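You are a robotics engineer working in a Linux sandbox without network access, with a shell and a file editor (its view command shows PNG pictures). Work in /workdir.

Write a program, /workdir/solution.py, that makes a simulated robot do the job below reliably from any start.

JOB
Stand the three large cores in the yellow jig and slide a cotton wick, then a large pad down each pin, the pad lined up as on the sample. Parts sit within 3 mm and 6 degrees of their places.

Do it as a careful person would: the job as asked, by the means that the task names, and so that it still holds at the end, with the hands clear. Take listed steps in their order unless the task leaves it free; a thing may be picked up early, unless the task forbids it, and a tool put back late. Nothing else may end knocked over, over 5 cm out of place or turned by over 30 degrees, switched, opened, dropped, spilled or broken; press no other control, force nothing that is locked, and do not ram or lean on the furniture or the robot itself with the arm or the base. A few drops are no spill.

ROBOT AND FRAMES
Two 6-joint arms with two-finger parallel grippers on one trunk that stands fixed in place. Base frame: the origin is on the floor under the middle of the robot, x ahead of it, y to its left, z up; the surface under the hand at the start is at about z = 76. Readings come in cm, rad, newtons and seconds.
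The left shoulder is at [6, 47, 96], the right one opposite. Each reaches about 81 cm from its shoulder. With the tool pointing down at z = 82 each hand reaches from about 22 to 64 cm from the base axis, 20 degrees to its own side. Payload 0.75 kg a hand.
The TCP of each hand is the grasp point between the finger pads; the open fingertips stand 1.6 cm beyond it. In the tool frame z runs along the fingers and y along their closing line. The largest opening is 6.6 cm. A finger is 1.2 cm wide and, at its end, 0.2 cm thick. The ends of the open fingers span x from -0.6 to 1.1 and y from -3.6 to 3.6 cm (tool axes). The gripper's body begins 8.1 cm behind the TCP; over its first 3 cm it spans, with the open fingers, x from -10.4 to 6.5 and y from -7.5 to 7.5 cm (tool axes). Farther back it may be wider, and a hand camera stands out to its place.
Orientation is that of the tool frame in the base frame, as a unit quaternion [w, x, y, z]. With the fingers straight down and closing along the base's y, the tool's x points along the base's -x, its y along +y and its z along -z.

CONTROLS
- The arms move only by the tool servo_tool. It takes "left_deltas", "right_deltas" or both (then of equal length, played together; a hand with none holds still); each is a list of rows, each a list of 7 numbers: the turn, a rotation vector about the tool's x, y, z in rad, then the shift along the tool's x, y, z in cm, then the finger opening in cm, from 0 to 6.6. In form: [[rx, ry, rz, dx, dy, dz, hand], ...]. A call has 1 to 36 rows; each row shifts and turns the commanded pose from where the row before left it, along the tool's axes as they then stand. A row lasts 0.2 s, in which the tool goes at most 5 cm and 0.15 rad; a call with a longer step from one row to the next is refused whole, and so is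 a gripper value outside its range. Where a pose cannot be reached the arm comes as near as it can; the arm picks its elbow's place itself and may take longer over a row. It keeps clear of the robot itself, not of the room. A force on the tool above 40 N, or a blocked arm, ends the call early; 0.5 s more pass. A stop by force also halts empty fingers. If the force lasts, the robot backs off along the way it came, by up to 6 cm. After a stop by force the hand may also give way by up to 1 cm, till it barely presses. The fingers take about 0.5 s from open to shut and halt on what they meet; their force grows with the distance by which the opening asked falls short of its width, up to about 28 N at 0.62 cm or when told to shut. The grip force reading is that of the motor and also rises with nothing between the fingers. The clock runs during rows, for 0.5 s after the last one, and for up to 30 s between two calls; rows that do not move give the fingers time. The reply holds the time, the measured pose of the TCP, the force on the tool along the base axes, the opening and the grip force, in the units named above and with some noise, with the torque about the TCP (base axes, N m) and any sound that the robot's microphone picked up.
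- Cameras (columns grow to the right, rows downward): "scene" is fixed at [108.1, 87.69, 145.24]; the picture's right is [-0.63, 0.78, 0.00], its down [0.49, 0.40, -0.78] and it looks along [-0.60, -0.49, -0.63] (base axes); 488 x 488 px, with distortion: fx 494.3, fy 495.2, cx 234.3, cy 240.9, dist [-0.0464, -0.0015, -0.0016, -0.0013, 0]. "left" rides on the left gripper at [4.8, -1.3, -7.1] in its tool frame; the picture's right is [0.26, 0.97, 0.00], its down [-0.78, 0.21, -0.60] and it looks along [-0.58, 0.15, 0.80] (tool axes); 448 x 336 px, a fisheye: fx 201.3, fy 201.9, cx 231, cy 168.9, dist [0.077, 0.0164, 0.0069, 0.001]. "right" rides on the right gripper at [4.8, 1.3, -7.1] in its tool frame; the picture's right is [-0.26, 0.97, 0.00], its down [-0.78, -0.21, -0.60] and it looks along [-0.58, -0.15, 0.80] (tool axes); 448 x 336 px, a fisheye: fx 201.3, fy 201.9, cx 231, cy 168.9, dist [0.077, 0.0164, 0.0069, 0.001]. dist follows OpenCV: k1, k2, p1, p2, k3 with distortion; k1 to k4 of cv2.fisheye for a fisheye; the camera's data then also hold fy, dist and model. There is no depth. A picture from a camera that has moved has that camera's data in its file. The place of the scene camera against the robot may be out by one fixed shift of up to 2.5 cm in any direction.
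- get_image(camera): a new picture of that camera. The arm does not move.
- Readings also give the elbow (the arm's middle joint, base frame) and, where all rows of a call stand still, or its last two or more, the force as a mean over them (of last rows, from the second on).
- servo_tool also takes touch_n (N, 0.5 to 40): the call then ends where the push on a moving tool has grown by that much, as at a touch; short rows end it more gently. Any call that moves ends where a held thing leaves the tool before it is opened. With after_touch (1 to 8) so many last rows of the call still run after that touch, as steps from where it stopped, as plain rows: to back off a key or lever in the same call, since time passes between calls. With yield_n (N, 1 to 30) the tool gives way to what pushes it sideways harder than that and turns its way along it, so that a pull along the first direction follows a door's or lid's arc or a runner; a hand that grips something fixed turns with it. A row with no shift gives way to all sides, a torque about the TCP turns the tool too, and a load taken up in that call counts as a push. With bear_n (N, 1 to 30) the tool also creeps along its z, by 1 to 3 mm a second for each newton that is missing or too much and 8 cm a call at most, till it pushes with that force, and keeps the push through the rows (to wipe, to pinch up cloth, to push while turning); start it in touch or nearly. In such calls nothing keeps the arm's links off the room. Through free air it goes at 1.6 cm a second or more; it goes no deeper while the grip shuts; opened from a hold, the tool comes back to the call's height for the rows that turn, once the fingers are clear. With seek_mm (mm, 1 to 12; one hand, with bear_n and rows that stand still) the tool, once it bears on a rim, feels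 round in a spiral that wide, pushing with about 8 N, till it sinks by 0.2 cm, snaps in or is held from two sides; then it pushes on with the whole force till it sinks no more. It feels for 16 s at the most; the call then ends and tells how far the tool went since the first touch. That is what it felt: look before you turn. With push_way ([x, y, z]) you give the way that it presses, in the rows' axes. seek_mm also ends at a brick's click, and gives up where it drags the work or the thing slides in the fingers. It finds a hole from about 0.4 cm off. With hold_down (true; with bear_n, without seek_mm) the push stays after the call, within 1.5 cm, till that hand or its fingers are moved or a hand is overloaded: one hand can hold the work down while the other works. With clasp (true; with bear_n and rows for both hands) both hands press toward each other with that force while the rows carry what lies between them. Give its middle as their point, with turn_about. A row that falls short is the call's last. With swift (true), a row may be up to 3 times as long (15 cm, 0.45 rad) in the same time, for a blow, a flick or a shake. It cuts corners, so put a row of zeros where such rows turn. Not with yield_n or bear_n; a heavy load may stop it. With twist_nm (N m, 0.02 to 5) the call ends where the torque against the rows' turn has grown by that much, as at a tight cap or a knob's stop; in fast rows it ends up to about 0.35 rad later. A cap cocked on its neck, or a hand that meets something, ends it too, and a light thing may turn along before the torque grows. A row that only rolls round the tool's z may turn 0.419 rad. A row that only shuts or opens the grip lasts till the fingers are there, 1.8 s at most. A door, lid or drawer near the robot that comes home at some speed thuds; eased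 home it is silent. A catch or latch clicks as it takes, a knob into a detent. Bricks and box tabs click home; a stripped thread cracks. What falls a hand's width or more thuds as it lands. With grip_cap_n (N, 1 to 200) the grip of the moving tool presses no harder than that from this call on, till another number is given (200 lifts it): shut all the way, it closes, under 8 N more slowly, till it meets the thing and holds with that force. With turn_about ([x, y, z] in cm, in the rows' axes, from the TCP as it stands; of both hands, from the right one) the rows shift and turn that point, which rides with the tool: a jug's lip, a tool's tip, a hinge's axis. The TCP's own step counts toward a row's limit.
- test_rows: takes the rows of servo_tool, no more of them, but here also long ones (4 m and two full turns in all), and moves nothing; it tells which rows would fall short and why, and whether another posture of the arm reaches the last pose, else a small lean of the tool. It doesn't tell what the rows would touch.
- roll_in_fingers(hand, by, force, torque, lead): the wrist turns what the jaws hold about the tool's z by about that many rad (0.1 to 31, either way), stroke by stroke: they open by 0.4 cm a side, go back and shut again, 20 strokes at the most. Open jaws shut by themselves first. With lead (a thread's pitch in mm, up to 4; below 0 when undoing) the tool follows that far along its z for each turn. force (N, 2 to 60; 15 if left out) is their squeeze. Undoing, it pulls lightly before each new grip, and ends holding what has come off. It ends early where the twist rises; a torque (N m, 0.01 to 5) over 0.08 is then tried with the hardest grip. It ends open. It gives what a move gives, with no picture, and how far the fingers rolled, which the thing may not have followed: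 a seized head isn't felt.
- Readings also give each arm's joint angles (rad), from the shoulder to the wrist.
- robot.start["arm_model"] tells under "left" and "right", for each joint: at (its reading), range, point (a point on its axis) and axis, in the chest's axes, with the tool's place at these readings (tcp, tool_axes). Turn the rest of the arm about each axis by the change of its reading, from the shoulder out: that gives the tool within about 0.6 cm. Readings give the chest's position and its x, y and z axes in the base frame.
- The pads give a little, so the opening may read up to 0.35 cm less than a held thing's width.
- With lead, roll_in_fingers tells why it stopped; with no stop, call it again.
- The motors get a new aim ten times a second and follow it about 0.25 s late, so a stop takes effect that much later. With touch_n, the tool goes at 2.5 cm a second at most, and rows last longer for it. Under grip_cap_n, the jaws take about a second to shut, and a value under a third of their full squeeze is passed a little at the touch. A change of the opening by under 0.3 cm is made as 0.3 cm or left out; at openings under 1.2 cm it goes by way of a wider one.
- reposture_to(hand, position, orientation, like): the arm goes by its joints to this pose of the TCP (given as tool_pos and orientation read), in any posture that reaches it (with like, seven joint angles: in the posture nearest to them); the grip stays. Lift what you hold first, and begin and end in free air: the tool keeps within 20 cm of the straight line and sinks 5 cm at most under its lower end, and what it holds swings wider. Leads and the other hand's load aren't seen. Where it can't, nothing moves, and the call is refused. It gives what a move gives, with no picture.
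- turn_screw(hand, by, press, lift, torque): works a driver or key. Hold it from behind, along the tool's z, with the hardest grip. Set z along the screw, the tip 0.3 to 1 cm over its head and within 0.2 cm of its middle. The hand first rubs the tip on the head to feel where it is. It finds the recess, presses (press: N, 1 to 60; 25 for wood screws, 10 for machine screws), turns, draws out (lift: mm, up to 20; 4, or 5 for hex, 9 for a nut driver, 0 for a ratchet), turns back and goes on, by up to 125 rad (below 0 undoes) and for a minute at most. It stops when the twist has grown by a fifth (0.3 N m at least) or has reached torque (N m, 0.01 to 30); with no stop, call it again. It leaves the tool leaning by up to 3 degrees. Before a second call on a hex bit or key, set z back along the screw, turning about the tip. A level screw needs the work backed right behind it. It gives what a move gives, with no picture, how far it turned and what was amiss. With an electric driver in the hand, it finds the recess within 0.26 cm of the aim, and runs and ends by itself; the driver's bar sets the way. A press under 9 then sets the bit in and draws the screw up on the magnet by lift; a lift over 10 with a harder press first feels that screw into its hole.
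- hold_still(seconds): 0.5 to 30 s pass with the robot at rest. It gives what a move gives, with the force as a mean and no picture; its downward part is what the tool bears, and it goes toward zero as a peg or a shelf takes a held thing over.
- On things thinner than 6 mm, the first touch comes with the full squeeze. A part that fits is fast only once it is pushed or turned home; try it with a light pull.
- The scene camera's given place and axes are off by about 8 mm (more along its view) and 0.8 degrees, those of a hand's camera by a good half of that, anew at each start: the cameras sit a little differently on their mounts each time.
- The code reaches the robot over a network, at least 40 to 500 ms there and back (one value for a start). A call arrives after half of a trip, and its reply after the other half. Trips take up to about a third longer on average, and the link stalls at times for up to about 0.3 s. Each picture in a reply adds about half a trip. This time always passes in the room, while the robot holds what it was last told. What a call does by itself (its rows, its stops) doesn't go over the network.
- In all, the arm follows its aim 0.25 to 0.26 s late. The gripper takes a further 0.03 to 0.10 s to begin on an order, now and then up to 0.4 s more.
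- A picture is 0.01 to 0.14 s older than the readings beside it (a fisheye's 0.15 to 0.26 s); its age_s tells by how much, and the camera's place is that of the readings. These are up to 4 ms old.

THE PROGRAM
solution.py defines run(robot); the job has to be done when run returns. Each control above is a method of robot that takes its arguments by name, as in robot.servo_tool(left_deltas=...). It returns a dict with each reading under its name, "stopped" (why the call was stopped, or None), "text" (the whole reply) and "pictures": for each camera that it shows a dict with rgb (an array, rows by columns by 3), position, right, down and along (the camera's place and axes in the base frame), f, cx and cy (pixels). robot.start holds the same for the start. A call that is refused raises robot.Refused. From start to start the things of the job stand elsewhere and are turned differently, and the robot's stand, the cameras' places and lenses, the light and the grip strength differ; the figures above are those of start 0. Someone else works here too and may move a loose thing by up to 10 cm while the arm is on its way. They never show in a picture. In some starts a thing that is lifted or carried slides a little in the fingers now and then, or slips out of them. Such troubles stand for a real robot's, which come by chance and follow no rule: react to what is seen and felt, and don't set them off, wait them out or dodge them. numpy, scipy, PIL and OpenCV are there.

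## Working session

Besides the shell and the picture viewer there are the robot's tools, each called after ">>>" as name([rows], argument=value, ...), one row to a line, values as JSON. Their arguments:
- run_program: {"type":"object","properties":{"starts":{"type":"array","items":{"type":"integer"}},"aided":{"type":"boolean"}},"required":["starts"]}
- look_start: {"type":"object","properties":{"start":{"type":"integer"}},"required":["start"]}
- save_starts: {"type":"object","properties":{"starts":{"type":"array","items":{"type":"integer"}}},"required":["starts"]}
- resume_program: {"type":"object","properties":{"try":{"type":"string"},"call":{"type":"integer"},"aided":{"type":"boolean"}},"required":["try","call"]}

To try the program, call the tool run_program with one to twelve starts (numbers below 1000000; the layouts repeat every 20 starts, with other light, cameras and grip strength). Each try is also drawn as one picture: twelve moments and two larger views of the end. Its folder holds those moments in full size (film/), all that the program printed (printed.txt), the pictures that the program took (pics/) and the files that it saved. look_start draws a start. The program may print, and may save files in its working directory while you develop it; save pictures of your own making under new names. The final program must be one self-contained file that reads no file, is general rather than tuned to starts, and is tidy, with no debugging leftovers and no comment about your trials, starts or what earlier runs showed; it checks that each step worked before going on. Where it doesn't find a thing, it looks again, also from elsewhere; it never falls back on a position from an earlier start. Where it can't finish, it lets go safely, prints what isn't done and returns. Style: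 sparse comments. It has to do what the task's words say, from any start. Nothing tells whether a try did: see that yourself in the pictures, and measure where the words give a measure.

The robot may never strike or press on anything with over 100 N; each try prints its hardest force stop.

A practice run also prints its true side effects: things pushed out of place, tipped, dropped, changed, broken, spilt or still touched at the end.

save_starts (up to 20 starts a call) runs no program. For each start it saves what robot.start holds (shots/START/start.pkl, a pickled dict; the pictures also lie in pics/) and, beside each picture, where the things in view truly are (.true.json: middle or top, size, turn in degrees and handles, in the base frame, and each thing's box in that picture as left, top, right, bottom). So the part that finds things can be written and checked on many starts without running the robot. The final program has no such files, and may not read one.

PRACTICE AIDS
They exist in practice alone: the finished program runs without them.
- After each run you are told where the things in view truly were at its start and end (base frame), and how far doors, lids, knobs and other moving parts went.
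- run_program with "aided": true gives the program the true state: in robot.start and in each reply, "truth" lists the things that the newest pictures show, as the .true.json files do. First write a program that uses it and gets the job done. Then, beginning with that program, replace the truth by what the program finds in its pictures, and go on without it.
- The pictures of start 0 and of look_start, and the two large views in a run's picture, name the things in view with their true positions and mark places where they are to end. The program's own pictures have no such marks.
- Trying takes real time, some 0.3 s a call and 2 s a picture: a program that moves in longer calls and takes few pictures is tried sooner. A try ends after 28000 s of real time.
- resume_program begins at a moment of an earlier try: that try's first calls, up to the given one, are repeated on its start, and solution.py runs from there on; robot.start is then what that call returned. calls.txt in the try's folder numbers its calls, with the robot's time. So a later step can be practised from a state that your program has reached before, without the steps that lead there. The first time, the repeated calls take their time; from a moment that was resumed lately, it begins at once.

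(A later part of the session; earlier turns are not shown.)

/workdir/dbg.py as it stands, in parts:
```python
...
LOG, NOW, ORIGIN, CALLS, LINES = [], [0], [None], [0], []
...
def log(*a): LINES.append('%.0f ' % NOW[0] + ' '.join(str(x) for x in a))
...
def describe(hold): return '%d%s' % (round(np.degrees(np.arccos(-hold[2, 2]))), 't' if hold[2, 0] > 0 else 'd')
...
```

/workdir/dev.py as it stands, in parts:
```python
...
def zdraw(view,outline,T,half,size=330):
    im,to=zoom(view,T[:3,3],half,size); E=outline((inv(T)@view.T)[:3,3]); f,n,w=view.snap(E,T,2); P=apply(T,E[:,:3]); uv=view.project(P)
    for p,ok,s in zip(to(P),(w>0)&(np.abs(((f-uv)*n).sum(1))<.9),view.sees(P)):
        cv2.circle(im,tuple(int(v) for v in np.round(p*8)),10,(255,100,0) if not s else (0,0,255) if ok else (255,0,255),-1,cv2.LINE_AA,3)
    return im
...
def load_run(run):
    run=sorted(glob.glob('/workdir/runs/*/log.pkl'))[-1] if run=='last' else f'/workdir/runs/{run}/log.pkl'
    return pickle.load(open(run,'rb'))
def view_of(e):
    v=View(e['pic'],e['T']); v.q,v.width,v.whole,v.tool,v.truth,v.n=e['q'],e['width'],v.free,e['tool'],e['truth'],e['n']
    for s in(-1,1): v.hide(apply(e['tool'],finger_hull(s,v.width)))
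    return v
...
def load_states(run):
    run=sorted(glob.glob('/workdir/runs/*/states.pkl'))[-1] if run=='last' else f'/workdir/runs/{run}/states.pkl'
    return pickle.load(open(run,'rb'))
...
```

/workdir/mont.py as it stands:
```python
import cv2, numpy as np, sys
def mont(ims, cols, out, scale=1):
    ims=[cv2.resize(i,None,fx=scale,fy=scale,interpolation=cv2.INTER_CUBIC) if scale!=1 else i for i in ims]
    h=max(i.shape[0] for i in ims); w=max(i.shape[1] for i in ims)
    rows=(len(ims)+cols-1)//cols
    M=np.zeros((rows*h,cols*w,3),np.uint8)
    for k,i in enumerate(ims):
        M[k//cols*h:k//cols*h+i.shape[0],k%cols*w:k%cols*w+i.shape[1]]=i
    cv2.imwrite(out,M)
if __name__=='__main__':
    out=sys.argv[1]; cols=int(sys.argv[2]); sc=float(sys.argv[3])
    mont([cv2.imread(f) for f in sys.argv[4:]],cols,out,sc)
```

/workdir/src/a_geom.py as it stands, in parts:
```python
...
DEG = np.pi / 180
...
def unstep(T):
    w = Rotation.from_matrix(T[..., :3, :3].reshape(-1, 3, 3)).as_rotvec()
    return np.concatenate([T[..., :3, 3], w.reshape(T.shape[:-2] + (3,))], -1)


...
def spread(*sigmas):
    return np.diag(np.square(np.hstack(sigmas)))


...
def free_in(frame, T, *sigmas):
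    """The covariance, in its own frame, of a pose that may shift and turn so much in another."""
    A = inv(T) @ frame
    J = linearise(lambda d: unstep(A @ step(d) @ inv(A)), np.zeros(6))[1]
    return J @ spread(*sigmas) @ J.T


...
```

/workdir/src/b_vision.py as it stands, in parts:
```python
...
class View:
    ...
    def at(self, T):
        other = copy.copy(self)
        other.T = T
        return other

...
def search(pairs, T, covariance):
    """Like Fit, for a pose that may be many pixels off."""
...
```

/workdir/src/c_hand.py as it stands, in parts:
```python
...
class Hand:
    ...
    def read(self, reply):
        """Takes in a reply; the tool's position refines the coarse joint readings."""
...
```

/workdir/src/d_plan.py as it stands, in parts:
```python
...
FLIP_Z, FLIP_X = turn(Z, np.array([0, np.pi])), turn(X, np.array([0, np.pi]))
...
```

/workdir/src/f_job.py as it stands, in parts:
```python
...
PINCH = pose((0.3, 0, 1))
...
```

```bash
cd /workdir; cat dbg.py; cat dev.py; cat build.sh resume.sh lines.sh pics.py; ls runs; ls runs/015_start3 | head -20
```

```text
import pickle, time, traceback
np.set_printoptions(precision=2, suppress=True, linewidth=170, legacy='1.25')
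LOG, NOW, ORIGIN, CALLS, LINES = [], [0], [None], [0], []
_picture, _read = Hand.picture, Hand.read
def log(*a): LINES.append('%.0f ' % NOW[0] + ' '.join(str(x) for x in a))
def note(**k): LOG.append(dict(k='note', t=NOW[0], **k))
def delta(A, B):
    d = unstep(inv(A) @ B); return np.r_[(A[:3, :3] @ d[:3]).round(2), (A[:3, :3] @ d[3:] / DEG).round(1)]
def describe(hold): return '%d%s' % (round(np.degrees(np.arccos(-hold[2, 2]))), 't' if hold[2, 0] > 0 else 'd')
NAMES = {'core': 'large core', 'pad': 'large pad', 'wick': 'cotton wick'}
def against(kind, T, view):
    ts = [t for t in (getattr(view, 'truth', None) or []) if t['name'] == NAMES[kind.name]]
    if not ts or ORIGIN[0] is None: return None
    t = min(ts, key=lambda t: norm(np.array(t['centre']) - ORIGIN[0] - T[:3, 3]))
    return (np.array(t['centre']) - ORIGIN[0] - T[:3, 3]).round(2), t.get('tilt'), round(np.degrees(np.arccos(min(1, abs(T[2, 2]))))), round((t['yaw'] - np.degrees(np.arctan2(T[1, 0], T[0, 0])) + 90) % 180 - 90)
class Spy:
    def __init__(self, robot): self.robot, self.start, self.Refused = robot, robot.start, robot.Refused
    def __getstate__(self): return {}
    def __getattr__(self, name):
        if name.startswith('__'): raise AttributeError(name)
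        def call(**k):
            CALLS[0] += 1; self.last = getattr(self.robot, name)(**k); return self.last
        return call
def picture(self, *a, **k):
    view = _picture(self, *a, **k); r = self.robot.last
    view.truth = r.get('truth'); view.n = sum(e['k'] == 'pic' for e in LOG)
    LOG.append(dict(k='pic', n=view.n, hand=self.name, pic=r['pictures'][self.name], q=view.q, width=view.width, T=view.T, tool=self.tool,
                    x=self.x, base=self.base, mount=self.mount, truth=view.truth, t=NOW[0]))
    return view
def read(self, reply):
    _read(self, reply); NOW[0] = reply['time_s']; self.reply = {k: v for k, v in reply.items() if k != 'pictures'}
    if reply.get('stopped'): log('STOP', reply['stopped'])
    LOG.append(dict(k='read', hand=self.name, q=self.q, reply=self.reply, aim=self.drive.aim if hasattr(self, 'drive') else None))
Hand.picture, Hand.read = picture, read
STATES = {}
def checkpoint(job):
    if globals().get('STOP_AFTER', 99) <= len(STATES) or NOW[0] > 1800: raise SystemError('enough')
    STATES[CALLS[0]] = dict(hands=[dict({k: v for k, v in h.__dict__.items() if k not in ('robot', 'drive')}, drive=dict(h.drive.__dict__), sightings=list(h.sightings)) for h in job.hands],
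                            parts=[(p.kind.name, p.T, p.placed, next((i for i, s in enumerate(job.stacks) if p in s), None)) for p in job.parts], origin=ORIGIN[0])
    log('CHECKPOINT', CALLS[0], 'cpu %.0f' % time.process_time())
def restore(job, state):
    kinds = {k.name: k for k in (CORE, WICK, PAD)}; job.parts = []; ORIGIN[0] = state['origin']
    for h, s in zip(job.hands, state['hands']):
        s = dict(s); h.drive.__dict__.update(s.pop('drive')); h.__dict__.update(s)
    for name, T, placed, i in state['parts']:
        p = Part(kinds[name], T); p.placed = placed; job.parts.append(p)
        if i is not None: job.stacks[i].append(p); job.stacks[i].sort(key=lambda p: ORDER.index(p.kind))
if 'RESUME' in globals():
    CALLS[0] = RESUME_CALL
    Job.begin = lambda self: restore(self, RESUME)
_run = run
def run(robot):
    w = [t['centre'] for t in robot.start.get('truth') or [] if t['name'] == 'cotton wick']
    if w and 'RESUME' not in globals(): ORIGIN[0] = np.array([w[0][0] + 10.5, next(y for y in (-12, -7, -2, 3, 8) if min(abs(w[0][1] + 4.5 - y - k * 3.6) for k in (-1, 0, 1)) < .12), 76])
    try: _run(Spy(robot))
    except Exception: print(traceback.format_exc()[-900:])
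    pickle.dump(LOG, open('log.pkl', 'wb')); pickle.dump(STATES, open('states.pkl', 'wb')); open('lines.txt', 'w').write('\n'.join(LINES) + '\n')
import pickle,glob,time,sys,os
for f in sorted(glob.glob('/workdir/src/[a-y]_*.py')): exec(compile(open(f).read(),f,'exec'))
from mont import mont
np.set_printoptions(precision=3,suppress=True,linewidth=170)
def draw(view,items,sc=2,crop=None):
    im=cv2.resize(np.ascontiguousarray(view.rgb[...,::-1]).astype(np.uint8),None,fx=sc,fy=sc,interpolation=cv2.INTER_CUBIC)
    m=cv2.resize(view.free.astype(np.uint8),None,fx=sc,fy=sc,interpolation=cv2.INTER_NEAREST)
    cv2.drawContours(im,cv2.findContours(m,cv2.RETR_LIST,cv2.CHAIN_APPROX_NONE)[0],-1,(120,60,0),1)
    allp=[]
    for outline,T in items:
        E=outline((inv(T)@view.T)[:3,3]); f,n,w=view.snap(E,T,2); uv=view.project(apply(T,E[:,:3])); allp.append(uv)
        for p,ok in zip(uv,(w>0)&(np.abs(((f-uv)*n).sum(1))<.9)):
            if np.abs(p).max()<2000: cv2.circle(im,tuple(int(v) for v in np.round(((p+.5)*sc-.5)*8)),8,(0,0,255) if ok else (255,0,255),-1,cv2.LINE_AA,3)
    if crop:
        c=((allp[0].max(0)+allp[0].min(0))/2*sc).astype(int); im=cv2.getRectSubPix(im,(crop,crop),(float(c[0]),float(c[1])))
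    return im
def truth_pose(t,O):
    x=rot([0,0,t.get('yaw',0)*DEG])[:,0]; z=np.cross(x,Z)*np.sin(t.get('tilt',0)*DEG)+Z*np.cos(t.get('tilt',0)*DEG)
    return pose(np.array(t['centre'])-O,np.stack([x,np.cross(z,x),z],1))
class Fake:
    def get_image(s,camera): return s.e['reply']
def zoom(view,P,half,size=330,gamma=.75):
    a=unit(P-view.T[:3,3]); r=unit(np.cross(a,Z+1e-3)); d=np.cross(a,r); s=np.linspace(-half,half,size)
    uv=view.project(P+s[None,:,None]*r+s[:,None,None]*d).astype(np.float32)
    im=np.clip(cv2.remap(view.rgb,uv[...,0],uv[...,1],cv2.INTER_CUBIC),0,255)[...,::-1]
    im=np.ascontiguousarray((255*(im/255)**gamma).astype(np.uint8))
    def to(Q):
        v=Q-view.T[:3,3]; v=v/(v@a)[...,None]*norm(P-view.T[:3,3]); return (np.stack([v@r,v@d],-1)+half)/(2*half)*(size-1)
    return im,to
def zdraw(view,outline,T,half,size=330):
    im,to=zoom(view,T[:3,3],half,size); E=outline((inv(T)@view.T)[:3,3]); f,n,w=view.snap(E,T,2); P=apply(T,E[:,:3]); uv=view.project(P)
    for p,ok,s in zip(to(P),(w>0)&(np.abs(((f-uv)*n).sum(1))<.9),view.sees(P)):
        cv2.circle(im,tuple(int(v) for v in np.round(p*8)),10,(255,100,0) if not s else (0,0,255) if ok else (255,0,255),-1,cv2.LINE_AA,3)
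    return im
def load_vs():
    out=[]
    for run,p,T,free,th in pickle.load(open('/workdir/vs.pkl','rb')):
        v=View(p,T); v.free=free; v.run=run; v.th=th; out.append(v)
    return out
def load_run(run):
    run=sorted(glob.glob('/workdir/runs/*/log.pkl'))[-1] if run=='last' else f'/workdir/runs/{run}/log.pkl'
    return pickle.load(open(run,'rb'))
def view_of(e):
    v=View(e['pic'],e['T']); v.q,v.width,v.whole,v.tool,v.truth,v.n=e['q'],e['width'],v.free,e['tool'],e['truth'],e['n']
    for s in(-1,1): v.hide(apply(e['tool'],finger_hull(s,v.width)))
    return v
def fit_dims(groups,outline,keys,rounds=3):
    Ts=[T for vs,T in groups]
    for it in range(rounds):
        H=np.diag([1/.3**2 if k[-1]!='n' else 1/.5**2 for k in keys]); g=np.zeros(len(keys)); sup=[]
        for i,(vs,T0) in enumerate(groups):
            f=Fit([(v,outline) for v in vs],T0,spread([.2]*3,[.04]*3),(4,3,2,2),start=Ts[i]); T=Ts[i]=f.T; sup.append(f.support); R=[]
            for v in vs:
                eye=(inv(T)@v.T)[:3,3]; E=outline(eye); fd,n,w=v.snap(E,T,2); w=w*v.sees(apply(T,E[:,:3]))
                res=lambda E,d:((v.project(apply(T@step(d),E[:,:3]))-fd)*n).sum(-1)
                r,J=linearise(lambda d:res(E,d),np.zeros(6)); D=[]
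                for k in keys:
                    DIM[k]+=1e-5; E2=outline(eye); DIM[k]-=1e-5
                    D.append(np.clip((res(E2,np.zeros(6))-r)/1e-5,-60,60) if len(E2)==len(E) else 0*r)
                R.append(np.column_stack([J,*D,r])*(w/np.sqrt(1+(r/.5)**2))[:,None])
            R=np.vstack(R); M=R.T@R; M[:6,:6]+=inv(spread([.06]*3,[.02]*3)); pr=inv(spread([.06]*3,[.02]*3))@unstep(inv(T0)@T); M[:6,-1]+=pr; M[-1,:6]+=pr
            S=M[6:,6:]-M[6:,:6]@inv(M[:6,:6])@M[:6,6:]; H+=S[:-1,:-1]; g+=S[:-1,-1]
        d=-np.linalg.solve(H,g)
        for k,x in zip(keys,d): DIM[k]+=x
        print({k:round(float(DIM[k]),3) for k in keys},np.round(sup,2))
    print('off',np.array([unstep(inv(T0)@T) for (vs,T0),T in zip(groups,Ts)]).round(2))
    return Ts
def fake_bench(s):
    class R: start=pickle.load(open(f'/workdir/shots/{s}/start.pkl','rb'))
    jig,cs,ps=pickle.load(open('/workdir/layouts.pkl','rb'))[s]; b=Bench(R)
    for h in b.hands: h.base=pose((-jig[0],-jig[1],-76))
    b.parts=[Part(K,pose((x-jig[0],y-jig[1],0))@turn(Z,yaw*DEG)@K.rests[0]) for K,L in((CORE,cs),(PAD,ps)) for x,y,yaw in L]
    b.parts+=[Part(WICK,pose(RACK+(0,k*3.6,1.8))) for k in(-1,0,1)]
    return b
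def describe(hold):
    return '%d%s'%(round(np.degrees(np.arccos(abs(hold[2,2]))) if 0 else np.degrees(np.arccos(-hold[2,2]))),'t' if hold[2,0]>0 else 'd')
def load_states(run):
    run=sorted(glob.glob('/workdir/runs/*/states.pkl'))[-1] if run=='last' else f'/workdir/runs/{run}/states.pkl'
    return pickle.load(open(run,'rb'))
def fake_job(state):
    class R: start=pickle.load(open('/workdir/shots/0/start.pkl','rb'))
    job=Job(R); kinds={k.name:k for k in(CORE,WICK,PAD)}
    for h,s in zip(job.hands,state['hands']):
        s=dict(s); h.drive.__dict__.update(s.pop('drive')); h.__dict__.update(s)
    for name,T,placed,i in state['parts']:
        p=Part(kinds[name],T); p.placed=placed; job.parts.append(p)
        if i is not None: job.stacks[i].append(p); job.stacks[i].sort(key=lambda p: ORDER.index(p.kind))
    return job
def survey_views(run):
    L=[e for e in load_run(run) if e['k']=='pic']; S=load_states(run); job=fake_job(S[min(S)]); vs=[]
    for e in L[:12]:
        v=view_of(e); job.hands[e['hand']=='right'].mask_fingers(v); vs.append(v)
    return job,vs,S[min(S)]['origin']
def note(**k): pass
def checkpoint(j): pass
def delta(A,B):
    d=unstep(inv(A)@B); return np.r_[(A[:3,:3]@d[:3]).round(2),(A[:3,:3]@d[3:]/DEG).round(1)]
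def against(*a): return None
#!/bin/bash
# build.sh [final | extra.py]
cd /workdir
if [ "$1" = final ]; then cat src/[a-y]_*.py | grep -v '  #D$' > solution.py; else cat src/[a-y]_*.py $1 dbg.py > solution.py; fi
python3 -m py_compile solution.py && wc -l solution.py
#!/bin/bash
# resume.sh RUN CALL [moves] [extra.py]
cd /workdir
python3 - "$@" <<'P'
import sys,pickle,base64
S=pickle.load(open(f'runs/{sys.argv[1]}/states.pkl','rb')); c=int(sys.argv[2])
open('res.py','w').write(f"\nimport pickle,base64\nRESUME=pickle.loads(base64.b64decode({base64.b64encode(pickle.dumps(S[c]))!r}))\nRESUME_CALL={c}\nSTOP_AFTER={sys.argv[3] if len(sys.argv)>3 else 99}\n"+(open(sys.argv[4]).read() if len(sys.argv)>4 else ''))
P
./build.sh res.py
#!/bin/bash
d=$(ls -d /workdir/runs/${1:-*}* | tail -1)
sed 's/array//g; s/  */ /g; s/\[ /[/g; s/ \]/]/g; s/[(),]//g; s/0\././g; s/\. / /g' $d/lines.txt | cut -c1-170
import sys,pickle,glob,cv2,numpy as np
from mont import mont
run=sys.argv[1]; run=sorted(glob.glob('runs/*/log.pkl'))[-1] if run=='last' else f'runs/{run}/log.pkl'
L=[e for e in pickle.load(open(run,'rb')) if e['k']=='pic']
idx=eval(sys.argv[2]); ims=[]
for i in idx:
    if i>=len(L): continue
    im=np.ascontiguousarray(L[i]['pic']['rgb'][...,::-1])
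    if len(sys.argv)>4: im=np.ascontiguousarray(im[20:260,110:350])
    cv2.putText(im,'%d t%.0f'%(i,L[i]['t']),(5,15),0,.5,(0,255,255),1); ims.append(im)
mont(ims,int(sys.argv[3]),'v/a.png',float(sys.argv[4]) if len(sys.argv)>4 else 1)
002_start3
003_start3
004_start3
004_start6
005_start3
006_start3
007_start3
008_start3
009_start3
010_start8
011_start8
012_start8
013_start8
014_start8
015_start10
015_start15
015_start3
calls.txt
film
film.png
lines.txt
log.pkl
pics
printed.txt
solution.py
states.pkl
```

```bash
cd /workdir; ./lines.sh runs/015_start10 | grep -v settle | head -150
```

```text
ls: cannot access '/workdir/runs/runs/015_start10*': No such file or directory
sed: can't read /lines.txt: No such file or directory
```

```bash
cd /workdir; ./lines.sh 015_start10 | grep -v settle | head -130
```

```text
65 spot [-13.5 7.] .74
65 spot [-4.5 29.5] .73
65 spot [-13.25 22.] .72
65 spot [19.25 -22.5] .55
65 spot [19.75 -19.25] .54
65 spot [16 37.25] .48
65 spot [-18.25 -33.] .44
65 spot [22.25 37.5] .43
65 spot [9 8.25] .39
65 spot [-14.75 -31.75] .38
65 spot [9.5 -.25] .37
65 spot [13.25 8.75] .36
65 spot [22.25 6.] .32
65 spot [16 -11.] .31
65 spot [16 -6.75] .3
65 spot [12.75 .] .29
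65 core [.92 [-1.9 7.7] [.02 -.03 -.03] 85 86 0 .84 [-1.8 21.5] [.06 -.08 -.07] 85 85 0 .82 [-2.4 29.7] [-.06 -.04 -.02] 85 85 1]
65 spot [-4.5 -1.] .68
65 spot [-9.75 -16.25] .66
65 spot [9.75 -14.25] .58
65 pad [.92 [-9.3 -15.8] [-.04 -.06 -.16] 90 89 0 .89 [-5  -1.3] [.02   -.08] 90 89 1 .88 [9.8 -13.1] [.04 -.06 -.] 90 89 0]
65 CHECKPOINT 27 cpu 29
65 MOVE core left [-1.9 7.7] 4.4 70d 6.6
101 locate core [12] sup .92 n 73 moved [.02 .02 -.03 - -.2 -.4] true [-.01 -.05 -.] 85 86 0
104 locate core [12 13] sup .95 n 146 moved [.05 .02 -.01 - .4 -.1] true [-.03 -.05 -.02] 85 87 0
109 locate core [12 13 14] sup .92 n 205 moved [ .01 .01  .1 -.1] true [-.04 -.06 -.03] 85 87 0
111 grip 4.36 22.3 [-4.1 4.2 .2]
114 track 15 sup .88 n 42
114 in hand [.19 -.01 .76] [ -.01 .01  -.7 -.2] [-.06 -.1  -.06] 85 86 0
120 track 16 sup .83 n 42
120 in hand [.19 -.01 .77] [ -.01 .01  -.7 -.2] [.1  -.02 .03] 0 0 6
123 track 17 sup .79 n 42
123 in hand [.19 -.02 .77] [- -.02 .02  -.7 -.3] [.14 -.05 .04] 1 0 7
123 station sup .87 n 122 [.01 .05 -.11 -.3  .1]
129 track 18 sup .81 n 42
129 in hand [.18 -.03 .79] [-.01 -.03 .03 .1 -.8 -.6] [.09 -.05 .06] 0 0 7
129 over [.07 -.07 .4 .3 .3 .4]
132 dipped [.32 -.29 -.01 -.2 -1 -.1] [-2.5 4.3 6.5]
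136 track 19 sup .83 n 42
136 in hand [.18 -.03 .79] [-.01 -.03 .03 .1 -.9 -.6] [.1  -  .03] 1 0 7
139 track 20 sup .79 n 42
139 in hand [.18 -.03 .78] [-.01 -.03 .03 .1 -1 -.6] [.04 .04 .03] 1 0 7
139 station sup .93 n 115 [-.11 - -.07  .2 .]
143 track 21 sup .86 n 42
143 in hand [.18 -.03 .78] [-.01 -.03 .03  -1.1 -.6] [.11 .02 .06] 1 0 7
143 over [.11 -.11 .36  - .2]
146 dipped [.25 -.05 -.15 .3 -1 -.] [-3.5 3.8 5.4]
150 track 22 sup .71 n 42
150 slid sup .93 n 42 [.09 .01 .09 -.5 1.3 -.1]
150 in hand [.27 -.02 .87] [.09 .01 .09 -.5 1.3 -.1] [  -.03 .15] 3 1 6
154 track 23 sup .95 n 42
154 in hand [.24 -.01 .91] [.06 .02 .13 -1 1 -.2] [.05 -.02 .14] 2 0 6
154 station sup .94 n 120 [-.08 .03 -.09  .2 -.]
158 track 24 sup .95 n 42
158 in hand [.22 - .93] [.04 .03 .15 -1.5 .9 -.3] [-.09 -.08 .14] 3 0 5
158 over [.28 -.07 .5 -.2 -.2 .9]
161 dipped [.54 -.15 -.28 -.2 -.8 .1] [-1.5 4.1 5.2]
165 track 25 sup .79 n 42
165 in hand [.25 -.02 .88] [.07 .02 .1 -.7 1.4 -.2] [-.02 .02 .16] 6 1 6
168 track 26 sup .83 n 42
168 in hand [.22 -.02 .86] [.04 .01 .08 -.8 2.3 -.3] [.08 -.09 .17] 6 1 6
168 station sup .85 n 118 [-.19 -.09 - .1 .2 -.]
172 track 27 sup .81 n 42
172 in hand [.18 -.01 .89] [ .03 .11 -1.6 2.2 -.4] [-.01 -.07 .15] 5 1 5
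172 over [- .01 .5 .5  .6]
176 dipped [.22 -.02 -.22 .2 -.9 -.1] [.7 -1.2 2.8]
180 track 28 sup .83 n 42
180 in hand [.2 -.01 .86] [.02 .02 .08 -1.3 2.7 -.4] [.06 -.03 .17] 7 1 5
183 track 29 sup .90 n 42
183 in hand [.22 -.01 .9] [.04 .02 .12 -1.1 5.2 -.6] [-.04 -.02 .19] 7 3 6
183 station sup .92 n 122 [-.09 .02 -.08 -.1 .1 .1]
192 track 30 sup .90 n 42
192 in hand [.2 - .95] [.02 .03 .17 -3.3 7.1 -1.4] [-.02   .18] 4 2 4
198 track 31 sup 1.00 n 43
198 in hand [.19  .97] [.01 .04 .19 -3.2 7 -1.3] [-.11   .16] 3 1 3
198 over [.24 -.15 .37 1 .6 .5]
201 dipped [.67 -.03 -.38 .1 -.7 .1] [.9 .5 2.9]
205 track 32 sup .86 n 42
205 in hand [.22 -.01 .92] [.04 .03 .14 -1.6 7.4 -.9] [-.01 .03 .16] 8 1 6
208 track 33 sup .76 n 42
208 in hand [.21 -.01 .86] [.03 .02 .08 .5 8.3 -.3] [.02 -.02 .13] 7 1 8
208 station sup .88 n 101 [-.09 .04 -.1 .1 .1 -.]
212 track 34 sup .76 n 42
212 in hand [.09  .81] [-.09 .04 .03 -1.5 3.8 .1] [.04 -.05 .02] 6 5 6
220 track 35 sup .71 n 42
220 slid sup .67 n 43 [.24 .01 .18 .2 6.5 -.8]
220 in hand [.09  .8] [-.09 .04 .01 -1.5 3.6 .1] [.07 -.06 -.03] 10 1 6
220 over [-.2 -.09 .38 -.1 -1 -.2]
223 dipped [.32 -.14 -.11 -.1 -1.1 .1] [.2 .4 3.2]
225 TROUBLE the core does not go in
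235 track 36 sup .62 n 42
235 slid sup .98 n 41 [-.11 .02 .25 -2 13.5 -1.8]
235 in hand [-.02 .03 1.05] [-.11 .02 .25 -2 13.5 -1.8] [.06 -.23 .24] 100 81 -1
244 locate core [37] sup .88 n 60 moved [-.12 -.22 -.03 -.5 .7 .6] true [.02 -.08 .08] 85 85 -1
244 CHECKPOINT 115 cpu 38
244 MOVE core left [-7.1 8.8] 4.4 65d 6.6
247 locate core [38] sup .97 n 73 moved [.03 -.02 -.04 1.1 -.3 -.2] true [-.01 -.06 .12] 85 84 0
250 locate core [38 39] sup .96 n 146 moved [-.01 -.03 -.04 1.2 - -.4] true [.03 -.05 .12] 85 84 0
253 locate core [38 39 40] sup .78 n 219 moved [-.01 .01 .04 .2 - .] true [.04 -.06 .08] 85 84 0
255 grip 4.36 22.3 [2.6 -2.1 .3]
258 track 41 sup .98 n 46
258 in hand [.17 .01 .81] [ .01 -.01 -.2 1 .4] [.06 -.16 .13] 85 85 0
265 track 42 sup .86 n 43
265 in hand [.18 .01 .8] [ .01 -.01 -.2 1.2 .5] [.03 -.07 -.03] 0 0 -9
268 track 43 sup .95 n 43
268 in hand [.18 .02 .8] [.01 .02 -.02 -.2 1.4 .5] [-.03 -.01 -.03] 0 1 -9
268 station sup .93 n 119 [-.09 .01 -.07 - .2 .]
273 track 44 sup .86 n 43
273 in hand [.19 .01 .8] [.02 .01 -.02 -.2 1.6 .7] [.03 -.09 .06] 0 1 -9
273 over [ -.02 .26 - .6 .2]
276 dipped [.42 -.1 -.09 .1 -1 -.] [1.9 -5.1 3.3]
281 track 45 sup .59 n 44
281 slid sup .81 n 42 [.18 -.01 -.06 -.2 4.4 1.2]
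281 in hand [.37  .73] [.18 -.01 -.06 -.2 4.4 1.2] [.18 -.03 .15] 6 5 -9
284 track 46 sup .86 n 42
284 in hand [.41 -.01 .67] [.22 -.03 -.12 .3 4.8 1.2] [.18 -.02 .19] 2 0 -9
284 station sup .88 n 101 [-.06 .03 -.07 .1 .1 -.1]
288 track 47 sup .86 n 42
288 in hand [.44 -.02 .63] [.26 -.04 -.17 1.1 5.1 1.3] [.25 .01 .16] 1 1 -7
288 track 48 sup .88 n 42
288 in hand [.44 -.03 .63] [.26 -.04 -.17 1.1 5 1.3] [.25 .01 .26] 1 0 -7
288 over [-.02 -.14 .36 -.1 .3 -.6]
291 dipped [.24 -.22 -.26 .1 -.8 -.3] [-1.3 1.6 3.5]
296 track 49 sup .60 n 42
296 slid sup .66 n 44 [.37 .01 - -.5  1.2]
296 in hand [.39 -.01 .68] [.21 -.03 -.11 -.2 4.8 1.2] [.21 .02 .23] 6 1 -9
299 track 50 sup .65 n 43
299 slid sup .68 n 44 [.38 .01 - -.4 -.1 1.1]
299 in hand [.36  .69] [.17 -.01 -.11 -1 5.8 2.] [.22 -.06 .23] 6 1 -9
299 station sup .92 n 89 [-.09 .02 -.09 .1 .1 -.]
```

```bash
cd /workdir; for r in 015_start3 015_start15 015_start10; do echo == $r; ./lines.sh $r | grep -v settle | awk '/MOVE wick/{exit} /MOVE|TROUBLE|misfit|dipped/{print} /in hand/{last=$0} / over /{print last}' | head -60; done
```

```text
== 015_start3
120 MOVE core left [-5.4 31.4] 4.4 60d 6.6
163 in hand [.2 .02 .65] [.03 .02 -.03 -.5 .1 1.1] [.01 .06 .05] 1 0 -2
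166 dipped [-.02 .06 -1.21  - .2] [-1.2 .9 .1]
173 misfit [.11 .02 .71 .31]
173 MOVE core left [-8.5 11.] 4.4 80t [-16 9.]
220 MOVE core right [-15.9 9.] 4.4 55d -6.6
260 in hand [.13 .02 .71] [ .02 -.07 .2 -.1 -.1] [.09 -.03 .01] 0 0 0
264 dipped [-.04 .06 -1.13 -.2  .1] [.3 -.7 -1.6]
270 misfit [.06 .02 .25 .82]
270 MOVE core left [-1.4 2.6] 4.4 85t [-13 9.]
287 TROUBLE a core is not where it was
304 MOVE core left [-14.2 27.5] 4.4 45t .0
351 in hand [.51 - .87] [-.05 - .03 -.1  1.3] [.04 .12 -.1] 2 1 -1
354 dipped [.05 -.1 -1.15 -.1  -.] [.2 1.2 -1.2]
361 misfit [.05 .14 .2 .12]
== 015_start15
78 MOVE core left [-11.9 26.2] 4.4 60d 6.6
138 in hand [.13 .02 .85] [.04 .02 -.02 -.6 - .6] [.01 -.02 .01] 1 1 -1
141 dipped [.04 .01 -1.01 .1  .2] [-.6  -1.7]
147 misfit [.1 .05 .36 .18]
147 MOVE core left [-9.6 9.6] 4.4 95d [-1 9.]
182 MOVE core left [-9.7 8.9] 4.4 40t .0
222 in hand [.55 - .66] [.14 - -.09 .5 -3.1 .5] [-.04 .09 -.1] 1 1 0
225 dipped [-.08 -.07 -1.15 -.1 .2 .1] [2.7 -4.7 -1.1]
231 misfit [.02 .08 .51 .59]
231 MOVE core left [-7.7 18.7] 4.4 100t [-1 18.]
271 MOVE core left [-9.9 17.9] 4.4 50t -6.6
311 in hand [.6 -.01 .73] [.15 - -.05 -.3 .9 -.2] [-.15 .04 -.04] 3 1 0
314 dipped [-.02 -.02 -1.16 -.2 .3 .] [3 -3.4 -1.9]
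321 misfit [.06 .04 .2 .05]
== 015_start10
65 MOVE core left [-1.9 7.7] 4.4 70d 6.6
129 in hand [.18 -.03 .79] [-.01 -.03 .03 .1 -.8 -.6] [.09 -.05 .06] 0 0 7
132 dipped [.32 -.29 -.01 -.2 -1 -.1] [-2.5 4.3 6.5]
143 in hand [.18 -.03 .78] [-.01 -.03 .03  -1.1 -.6] [.11 .02 .06] 1 0 7
146 dipped [.25 -.05 -.15 .3 -1 -.] [-3.5 3.8 5.4]
158 in hand [.22 - .93] [.04 .03 .15 -1.5 .9 -.3] [-.09 -.08 .14] 3 0 5
161 dipped [.54 -.15 -.28 -.2 -.8 .1] [-1.5 4.1 5.2]
172 in hand [.18 -.01 .89] [ .03 .11 -1.6 2.2 -.4] [-.01 -.07 .15] 5 1 5
176 dipped [.22 -.02 -.22 .2 -.9 -.1] [.7 -1.2 2.8]
198 in hand [.19  .97] [.01 .04 .19 -3.2 7 -1.3] [-.11   .16] 3 1 3
201 dipped [.67 -.03 -.38 .1 -.7 .1] [.9 .5 2.9]
220 in hand [.09  .8] [-.09 .04 .01 -1.5 3.6 .1] [.07 -.06 -.03] 10 1 6
223 dipped [.32 -.14 -.11 -.1 -1.1 .1] [.2 .4 3.2]
225 TROUBLE the core does not go in
244 MOVE core left [-7.1 8.8] 4.4 65d 6.6
273 in hand [.19 .01 .8] [.02 .01 -.02 -.2 1.6 .7] [.03 -.09 .06] 0 1 -9
276 dipped [.42 -.1 -.09 .1 -1 -.] [1.9 -5.1 3.3]
288 in hand [.44 -.03 .63] [.26 -.04 -.17 1.1 5 1.3] [.25 .01 .26] 1 0 -7
291 dipped [.24 -.22 -.26 .1 -.8 -.3] [-1.3 1.6 3.5]
310 in hand [.41 -.02 .66] [.23 -.03 -.14 1.7 1.3 2.1] [.26 .01 .25] 2 1 -7
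312 dipped [.42 -.21 -.2 .2 -1 -.3] [.6  2.9]
326 in hand [.41 -.01 .67] [.22 -.03 -.13 1.9 1.2 2.2] [.22 -.07 .24] 1 0 -7
329 dipped [.14 -.09 -.35 .4 -.7 -.2] [-1.8 2.1 3.]
344 in hand [.4 -.01 .65] [.21 -.03 -.15 2 13.2 2.6] [.25 .01 .24] 2 1 -7
347 dipped [.49 -.25 -.21 .4 -1 -.3] [.4 -1.6 3.5]
362 in hand [.37 -.01 .69] [.18 -.03 -.11 2.1 13 2.6] [.2  -.01 .25] 1 0 -7
365 dipped [.04 -.13 -.28 .2 -.9 -.] [-.3  3.4]
367 TROUBLE the core does not go in
386 MOVE core left [-7.2 11.9] 4.4 75d 6.6
417 in hand [.11  .84] [-.01  -.03 - -.2 .3] [.12 -.03 .08] 0 1 -1
420 dipped [.18 -.07 -.91 .1 -.3 -.] [2.8 -5.9 -2.9]
426 misfit [.08 .06 .61 .07]
426 MOVE core left [-1.8 21.5] 4.4 95d [-16 9.]
426 TROUBLE no free way for the left arm
433 MOVE core left [-1.8 21.5] 4.4 95d [-16 9.]
463 MOVE core right [-15.9 8.9] 4.4 55d -6.6
501 in hand [.16 .01 .56] [.02 .01 -.08 .3 -.4 -1.] [.04 .01 .01] 0 0 1
504 dipped [-.09 .05 -1.19  .1 .1] [-.6 .1 -1.2]
510 misfit [.11 .02 1.74 5.26]
526 misfit [.06 .01 .39 .49]
526 MOVE core left [-2.4 29.7] 3.8 80d [-13 9.]
564 MOVE core right [-13 9.1] 4.4 45t .0
601 in hand [.39 - .87] [ - .15 -5.6 .8 6.6] [.01 -.01 .02] 2 0 -1
604 dipped [-.06 -.02 -1.3 .1 .2 .2] [4.1 3.8 -2.6]
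611 misfit [.05 .05 .16 .93]
```

```bash
cd /workdir; export OMP_NUM_THREADS=1; cat > t.py <<'E'
exec(open('dev.py').read())
L=load_run('015_start10'); P={e['n']:e for e in L if e['k']=='pic'}
N=[e for e in L if e['k']=='note' and e['what']=='fit']
ims=[]
for n in (14,15,16,18,40,41,42,44):
    e=[x for x in N if x['views'][-1]==n][0]; v=view_of(P[n]); 
    ims.append(zdraw(v,core_outline,e['T'],5,400))
    print(n,[ (t['yaw'],t.get('tilt')) for t in v.truth if t['name']=='large core'])
mont(ims,4,'v/a.png',1)
E
python3 t.py
```

```text
14 [(82.0, 85), (70.0, 85), (102.0, 85)]
15 [(82.0, 85), (70.0, 85), (102.0, 85)]
16 [(82.0, 85), (70.0, 85), (96.0, 0)]
18 [(82.0, 85), (70.0, 85), (97.0, 0)]
40 [(82.0, 85), (70.0, 85), (-180.0, 85)]
41 [(82.0, 85), (70.0, 85), (-180.0, 85)]
42 [(82.0, 85), (70.0, 85), (81.0, 0)]
44 [(82.0, 85), (70.0, 85), (81.0, 0)]
```

View /workdir/v/a.png

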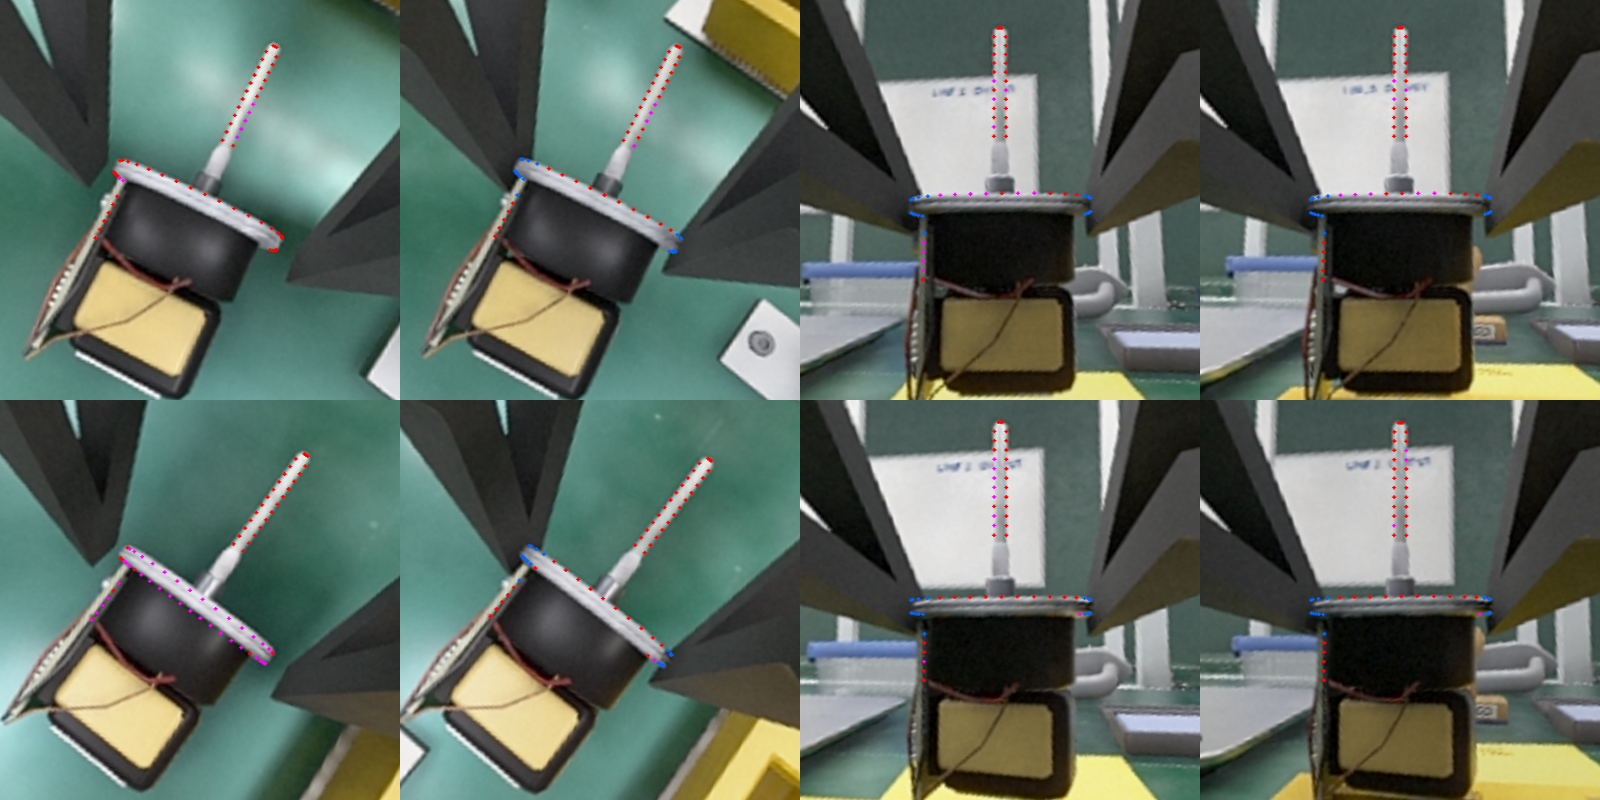

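```bash
cd /workdir; export OMP_NUM_THREADS=1; cat > t.py <<'E'
exec(open('dev.py').read())
ims=[]
for run in ('015_start10','015_start3','015_start15','014_start8'):
    L=load_run(run); P={e['n']:e for e in L if e['k']=='pic'}
    N=[e for e in L if e['k']=='note' and e['what']=='fit' and e['kind']=='core' and len(e['views'])==2 and abs(e['T'][2,2])<.5]
    for e in N[:6]:
        v=view_of(P[e['views'][-1]]); im=zdraw(v,core_outline,e['T'],5,260); cv2.putText(im,'%s %d up%.0f'%(run[-3:],v.n,e['T'][2,1]),(3,14),0,.5,(0,255,255)); ims.append(im)
mont(ims,6,'v/a.png',1)
E
python3 t.py
```

```text
(no output)
```

View /workdir/v/a.png

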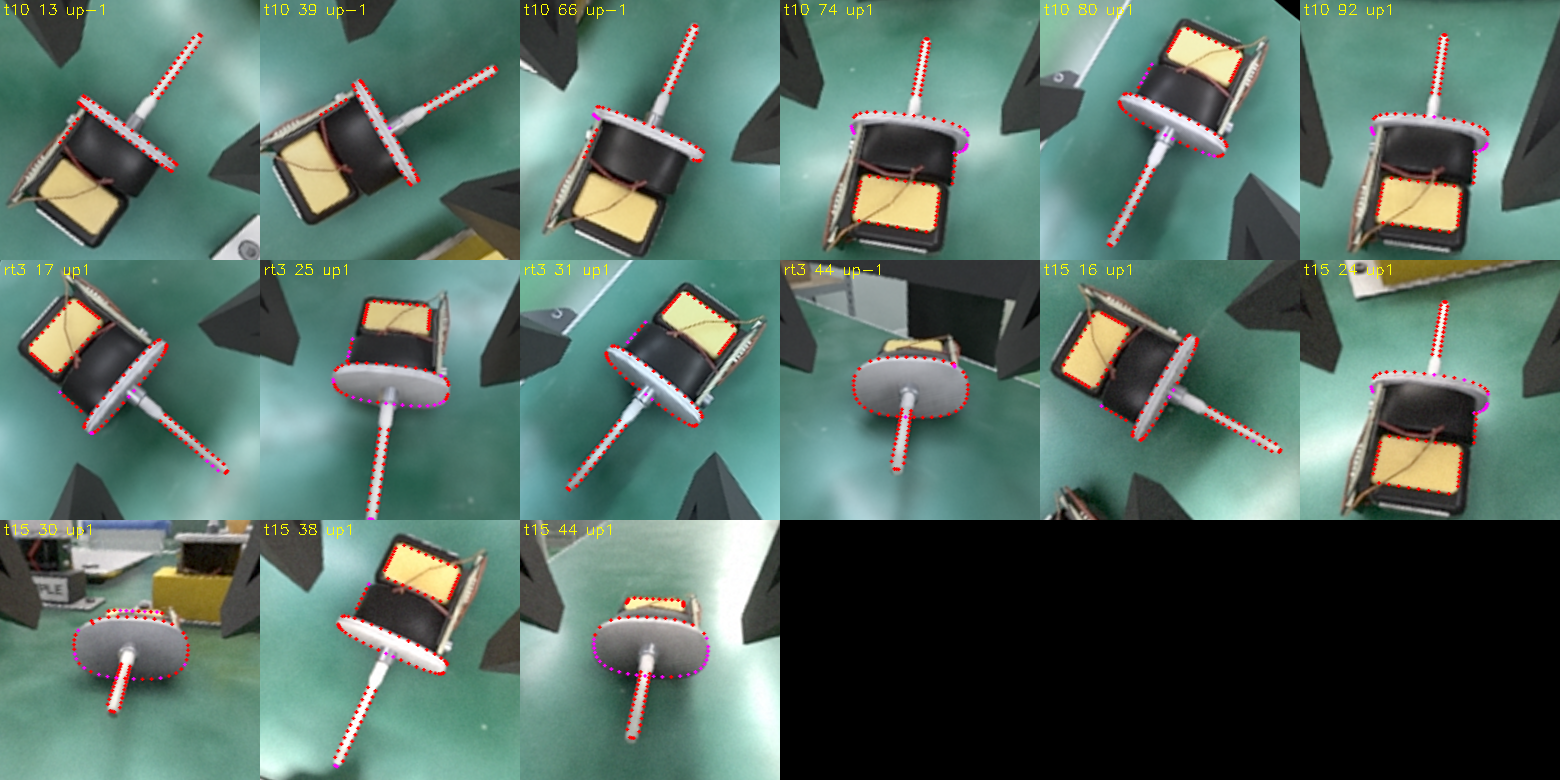

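```bash
cd /workdir; export OMP_NUM_THREADS=1; cat > t.py <<'E'
exec(open('dev.py').read())
exec(open('dbg.py').read().split('class Spy')[0].split("def note")[0].replace("def log(*a): LINES.append","def log0(*a): LINES.append"))
ims=[]
def yawerr(T,v,O):
    t=min([t for t in v.truth if t['name']=='large core'],key=lambda t:norm(np.array(t['centre'])-O-T[:3,3]))
    return (np.array(t['centre'])-O-T[:3,3]).round(2),t['tilt'],round(np.degrees(np.arccos(min(1,abs(T[2,2])))),1),round((t['yaw']-np.degrees(np.arctan2(T[1,0],T[0,0]))+90)%180-90,1)
for run in ('015_start10','015_start3','015_start15'):
    L=load_run(run); P={e['n']:e for e in L if e['k']=='pic'}; S=load_states(run); O=S[min(S)]['origin']
    N=[e for e in L if e['k']=='note' and e['what']=='fit' and e['kind']=='core']
    first=None;count=0
    for e in N:
        held=len(e['views'])==1 and e['screens']==[[]]
        if not held: first=None; continue
        p=P[e['views'][0]]; v=view_of(p); 
        if first is None:
            first=e['prior']; count=0
            if (inv(first)@p['mount'])[1,3]<0: first=first@FLIP_Z[1]
            print(run,describe(inv(first)))
        count+=1
        if count>4 or count==1: continue
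        g=(v.at(p['mount']),core_outline)
        doubt=free_in(PINCH,first,0.05,0.03,0.05,0.015,0.025,0.015)+spread(0,0,0,0,0,.1)
        f=search([g],first,doubt)
        print('  ',v.n,'%.2f %d'%(f.support,f.count),unstep(inv(first)@f.T)[3:].round(3)/DEG,'sd %.1f'%(np.sqrt(f.covariance[5,5])/DEG),yawerr(p['tool']@f.T,v,O),'was',yawerr(e['T'],v,O)[-1])
        if count==4: ims.append(zdraw(v,core_outline,p['tool']@f.T,5,390))
mont(ims,4,'v/a.png',1)
E
python3 t.py
```

```text
015_start10 70d
   16 0.78 76 [-0.46  0.17  3.44] sd 2.6 (array([ 0.12, -0.02,  0.04]), 0, 0.6, 2.8) was 6.2
   17 0.74 76 [-0.57  0.11  3.9 ] sd 2.8 (array([ 0.17, -0.06,  0.06]), 1, 0.6, 3.1) was 6.9
   18 0.76 76 [-0.46  0.17  3.44] sd 2.6 (array([ 0.13, -0.08,  0.07]), 0, 0.7, 3.3) was 6.6
015_start10 65d
   42 0.79 78 [ 1.03 -0.8  -8.65] sd 1.4 (array([ 0.06, -0.07,  0.03]), 0, 0.4, -0.7) was -9.3
   43 0.78 77 [ 1.55 -0.69 -8.88] sd 1.4 (array([-0.04, -0.01, -0.02]), 0, 0.7, 0.0) was -8.8
   44 0.74 77 [ 1.55 -0.63 -9.11] sd 1.3 (array([ 0.03, -0.09,  0.07]), 0, 0.7, -0.2) was -9.2
015_start10 75d
   69 0.83 77 [-0.4  -0.34 -2.92] sd 1.9 (array([ 0.06, -0.01,  0.08]), 0, 0.5, 2.1) was -0.8
   70 0.78 77 [-0.52 -0.4  -2.52] sd 2.1 (array([0.05, 0.  , 0.1 ]), 1, 0.7, 1.2) was -1.2
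   71 0.79 77 [-0.34 -0.34 -2.92] sd 2.0 (array([ 0.13, -0.04,  0.12]), 0, 0.4, 2.2) was -0.8
015_start10 95d
   77 0.95 78 [-0.17 -0.11 -0.69] sd 1.1 (array([-0.08,  0.06, -0.01]), 86, 85.4, 0.2) was 0.2
015_start10 55d
   83 0.76 88 [0.69 0.63 1.43] sd 1.8 (array([-0.06,  0.06,  0.01]), 0, 1.2, 0.2) was 1.4
   84 0.69 87 [0.17 1.43 0.97] sd 1.7 (array([-0.01,  0.  ,  0.1 ]), 0, 0.8, 0.2) was 0.8
   85 0.74 88 [-0.    0.8   1.72] sd 1.7 (array([0.01, 0.01, 0.03]), 0, 0.6, -0.4) was 1.0
015_start10 80d
   95 0.94 81 [ 0.   -0.34 -0.29] sd 1.1 (array([ 0.04,  0.11, -0.  ]), 86, 85.1, 0.2) was 0.1
015_start10 45t
   101 0.96 52 [-0.8  -0.86 -9.11] sd 0.9 (array([ 0.08,  0.02, -0.1 ]), 1, 2.6, -0.8) was -1.8
   102 0.78 59 [-0.57 -0.97 -8.71] sd 0.9 (array([ 0.08, -0.  , -0.04]), 2, 0.3, -1.4) was -1.6
   103 0.80 60 [-0.57 -0.92 -9.05] sd 0.9 (array([ 0.06,  0.03, -0.08]), 2, 0.1, -0.2) was -0.6
015_start3 60d
   20 0.84 85 [ 1.49 -0.63 -4.01] sd 1.8 (array([ 0.06,  0.05, -0.  ]), 1, 1.7, 2.6) was -1.1
   21 0.86 85 [ 1.49 -0.63 -4.01] sd 1.7 (array([0.05, 0.1 , 0.  ]), 1, 1.8, 2.4) was -1.4
   22 0.82 85 [ 1.55 -0.57 -4.3 ] sd 1.7 (array([0.01, 0.08, 0.01]), 1, 1.7, 2.1) was -2.0
015_start3 80t
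   28 0.87 75 [-0.11 -0.17 -0.06] sd 1.1 (array([-0.05, -0.02, -0.06]), 84, 84.9, -0.1) was -0.1
015_start3 55d
   34 0.89 88 [-0.11  0.29 -1.03] sd 1.9 (array([0.07, 0.05, 0.04]), 0, 0.5, 1.3) was 0.3
   35 0.77 87 [ 1.32 -0.06  0.11] sd 1.9 (array([-0.02, -0.08, -0.04]), 0, 1.8, -0.2) was -0.1
   36 0.78 88 [ 0.29 -0.17  0.06] sd 1.9 (array([ 0.04, -0.01,  0.03]), 0, 0.9, -0.1) was 0.1
015_start3 45t
   47 0.94 51 [-0.34 -0.69 -1.55] sd 0.8 (array([-0.02,  0.04, -0.1 ]), 1, 1.0, 0.6) was -0.3
   48 0.84 58 [ 1.95 -1.2  -1.38] sd 0.9 (array([-0.04,  0.12, -0.06]), 3, 3.5, 0.6) was 0.1
   49 0.81 58 [ 1.89 -1.26 -1.15] sd 0.9 (array([ 0.04,  0.13, -0.14]), 2, 2.4, -0.3) was -0.5
015_start15 60d
   19 0.82 89 [ 1.15 -0.4  -2.92] sd 1.8 (array([-0.01,  0.01, -0.09]), 1, 1.7, 1.8) was -1.1
   20 0.84 88 [ 1.2  -0.4  -3.15] sd 1.8 (array([-0.02,  0.03,  0.  ]), 1, 1.3, 2.0) was -1.2
   21 0.83 89 [ 1.2  -0.46 -2.75] sd 1.8 (array([ 0.01, -0.01, -0.04]), 1, 1.8, 2.5) was -0.5
015_start15 95d
   27 0.97 77 [-0.29  0.8   1.43] sd 0.9 (array([ 0.08,  0.05, -0.12]), 86, 85.0, 0.8) was 0.8
015_start15 40t
   33 0.78 51 [ 3.78 -0.57  0.57] sd 0.9 (array([-0.12,  0.1 ,  0.  ]), 1, 2.5, -0.8) was -0.4
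   34 0.75 52 [1.78 0.29 0.52] sd 0.9 (array([-0.15,  0.03,  0.04]), 0, 1.1, -0.8) was -0.3
   35 0.75 51 [1.66 0.23 0.63] sd 0.9 (array([-0.05,  0.1 ,  0.03]), 1, 1.9, -0.7) was -0.0
015_start15 100t
   41 0.81 81 [ 0.34 -0.63 -2.23] sd 1.6 (array([ 0.14,  0.14, -0.03]), 85, 84.8, 0.0) was 0.1
015_start15 50t
   47 0.84 61 [-0.29  0.29  0.17] sd 0.8 (array([-0.14,  0.07,  0.07]), 0, 1.7, -0.3) was -0.2
   48 0.72 61 [-0.23  0.4  -0.11] sd 0.9 (array([-0.18,  0.06, -0.02]), 3, 1.5, 0.7) was 0.6
   49 0.79 61 [-0.17  0.4   0.29] sd 0.9 (array([-0.17,  0.05,  0.03]), 3, 1.2, -0.3) was 0.1
```

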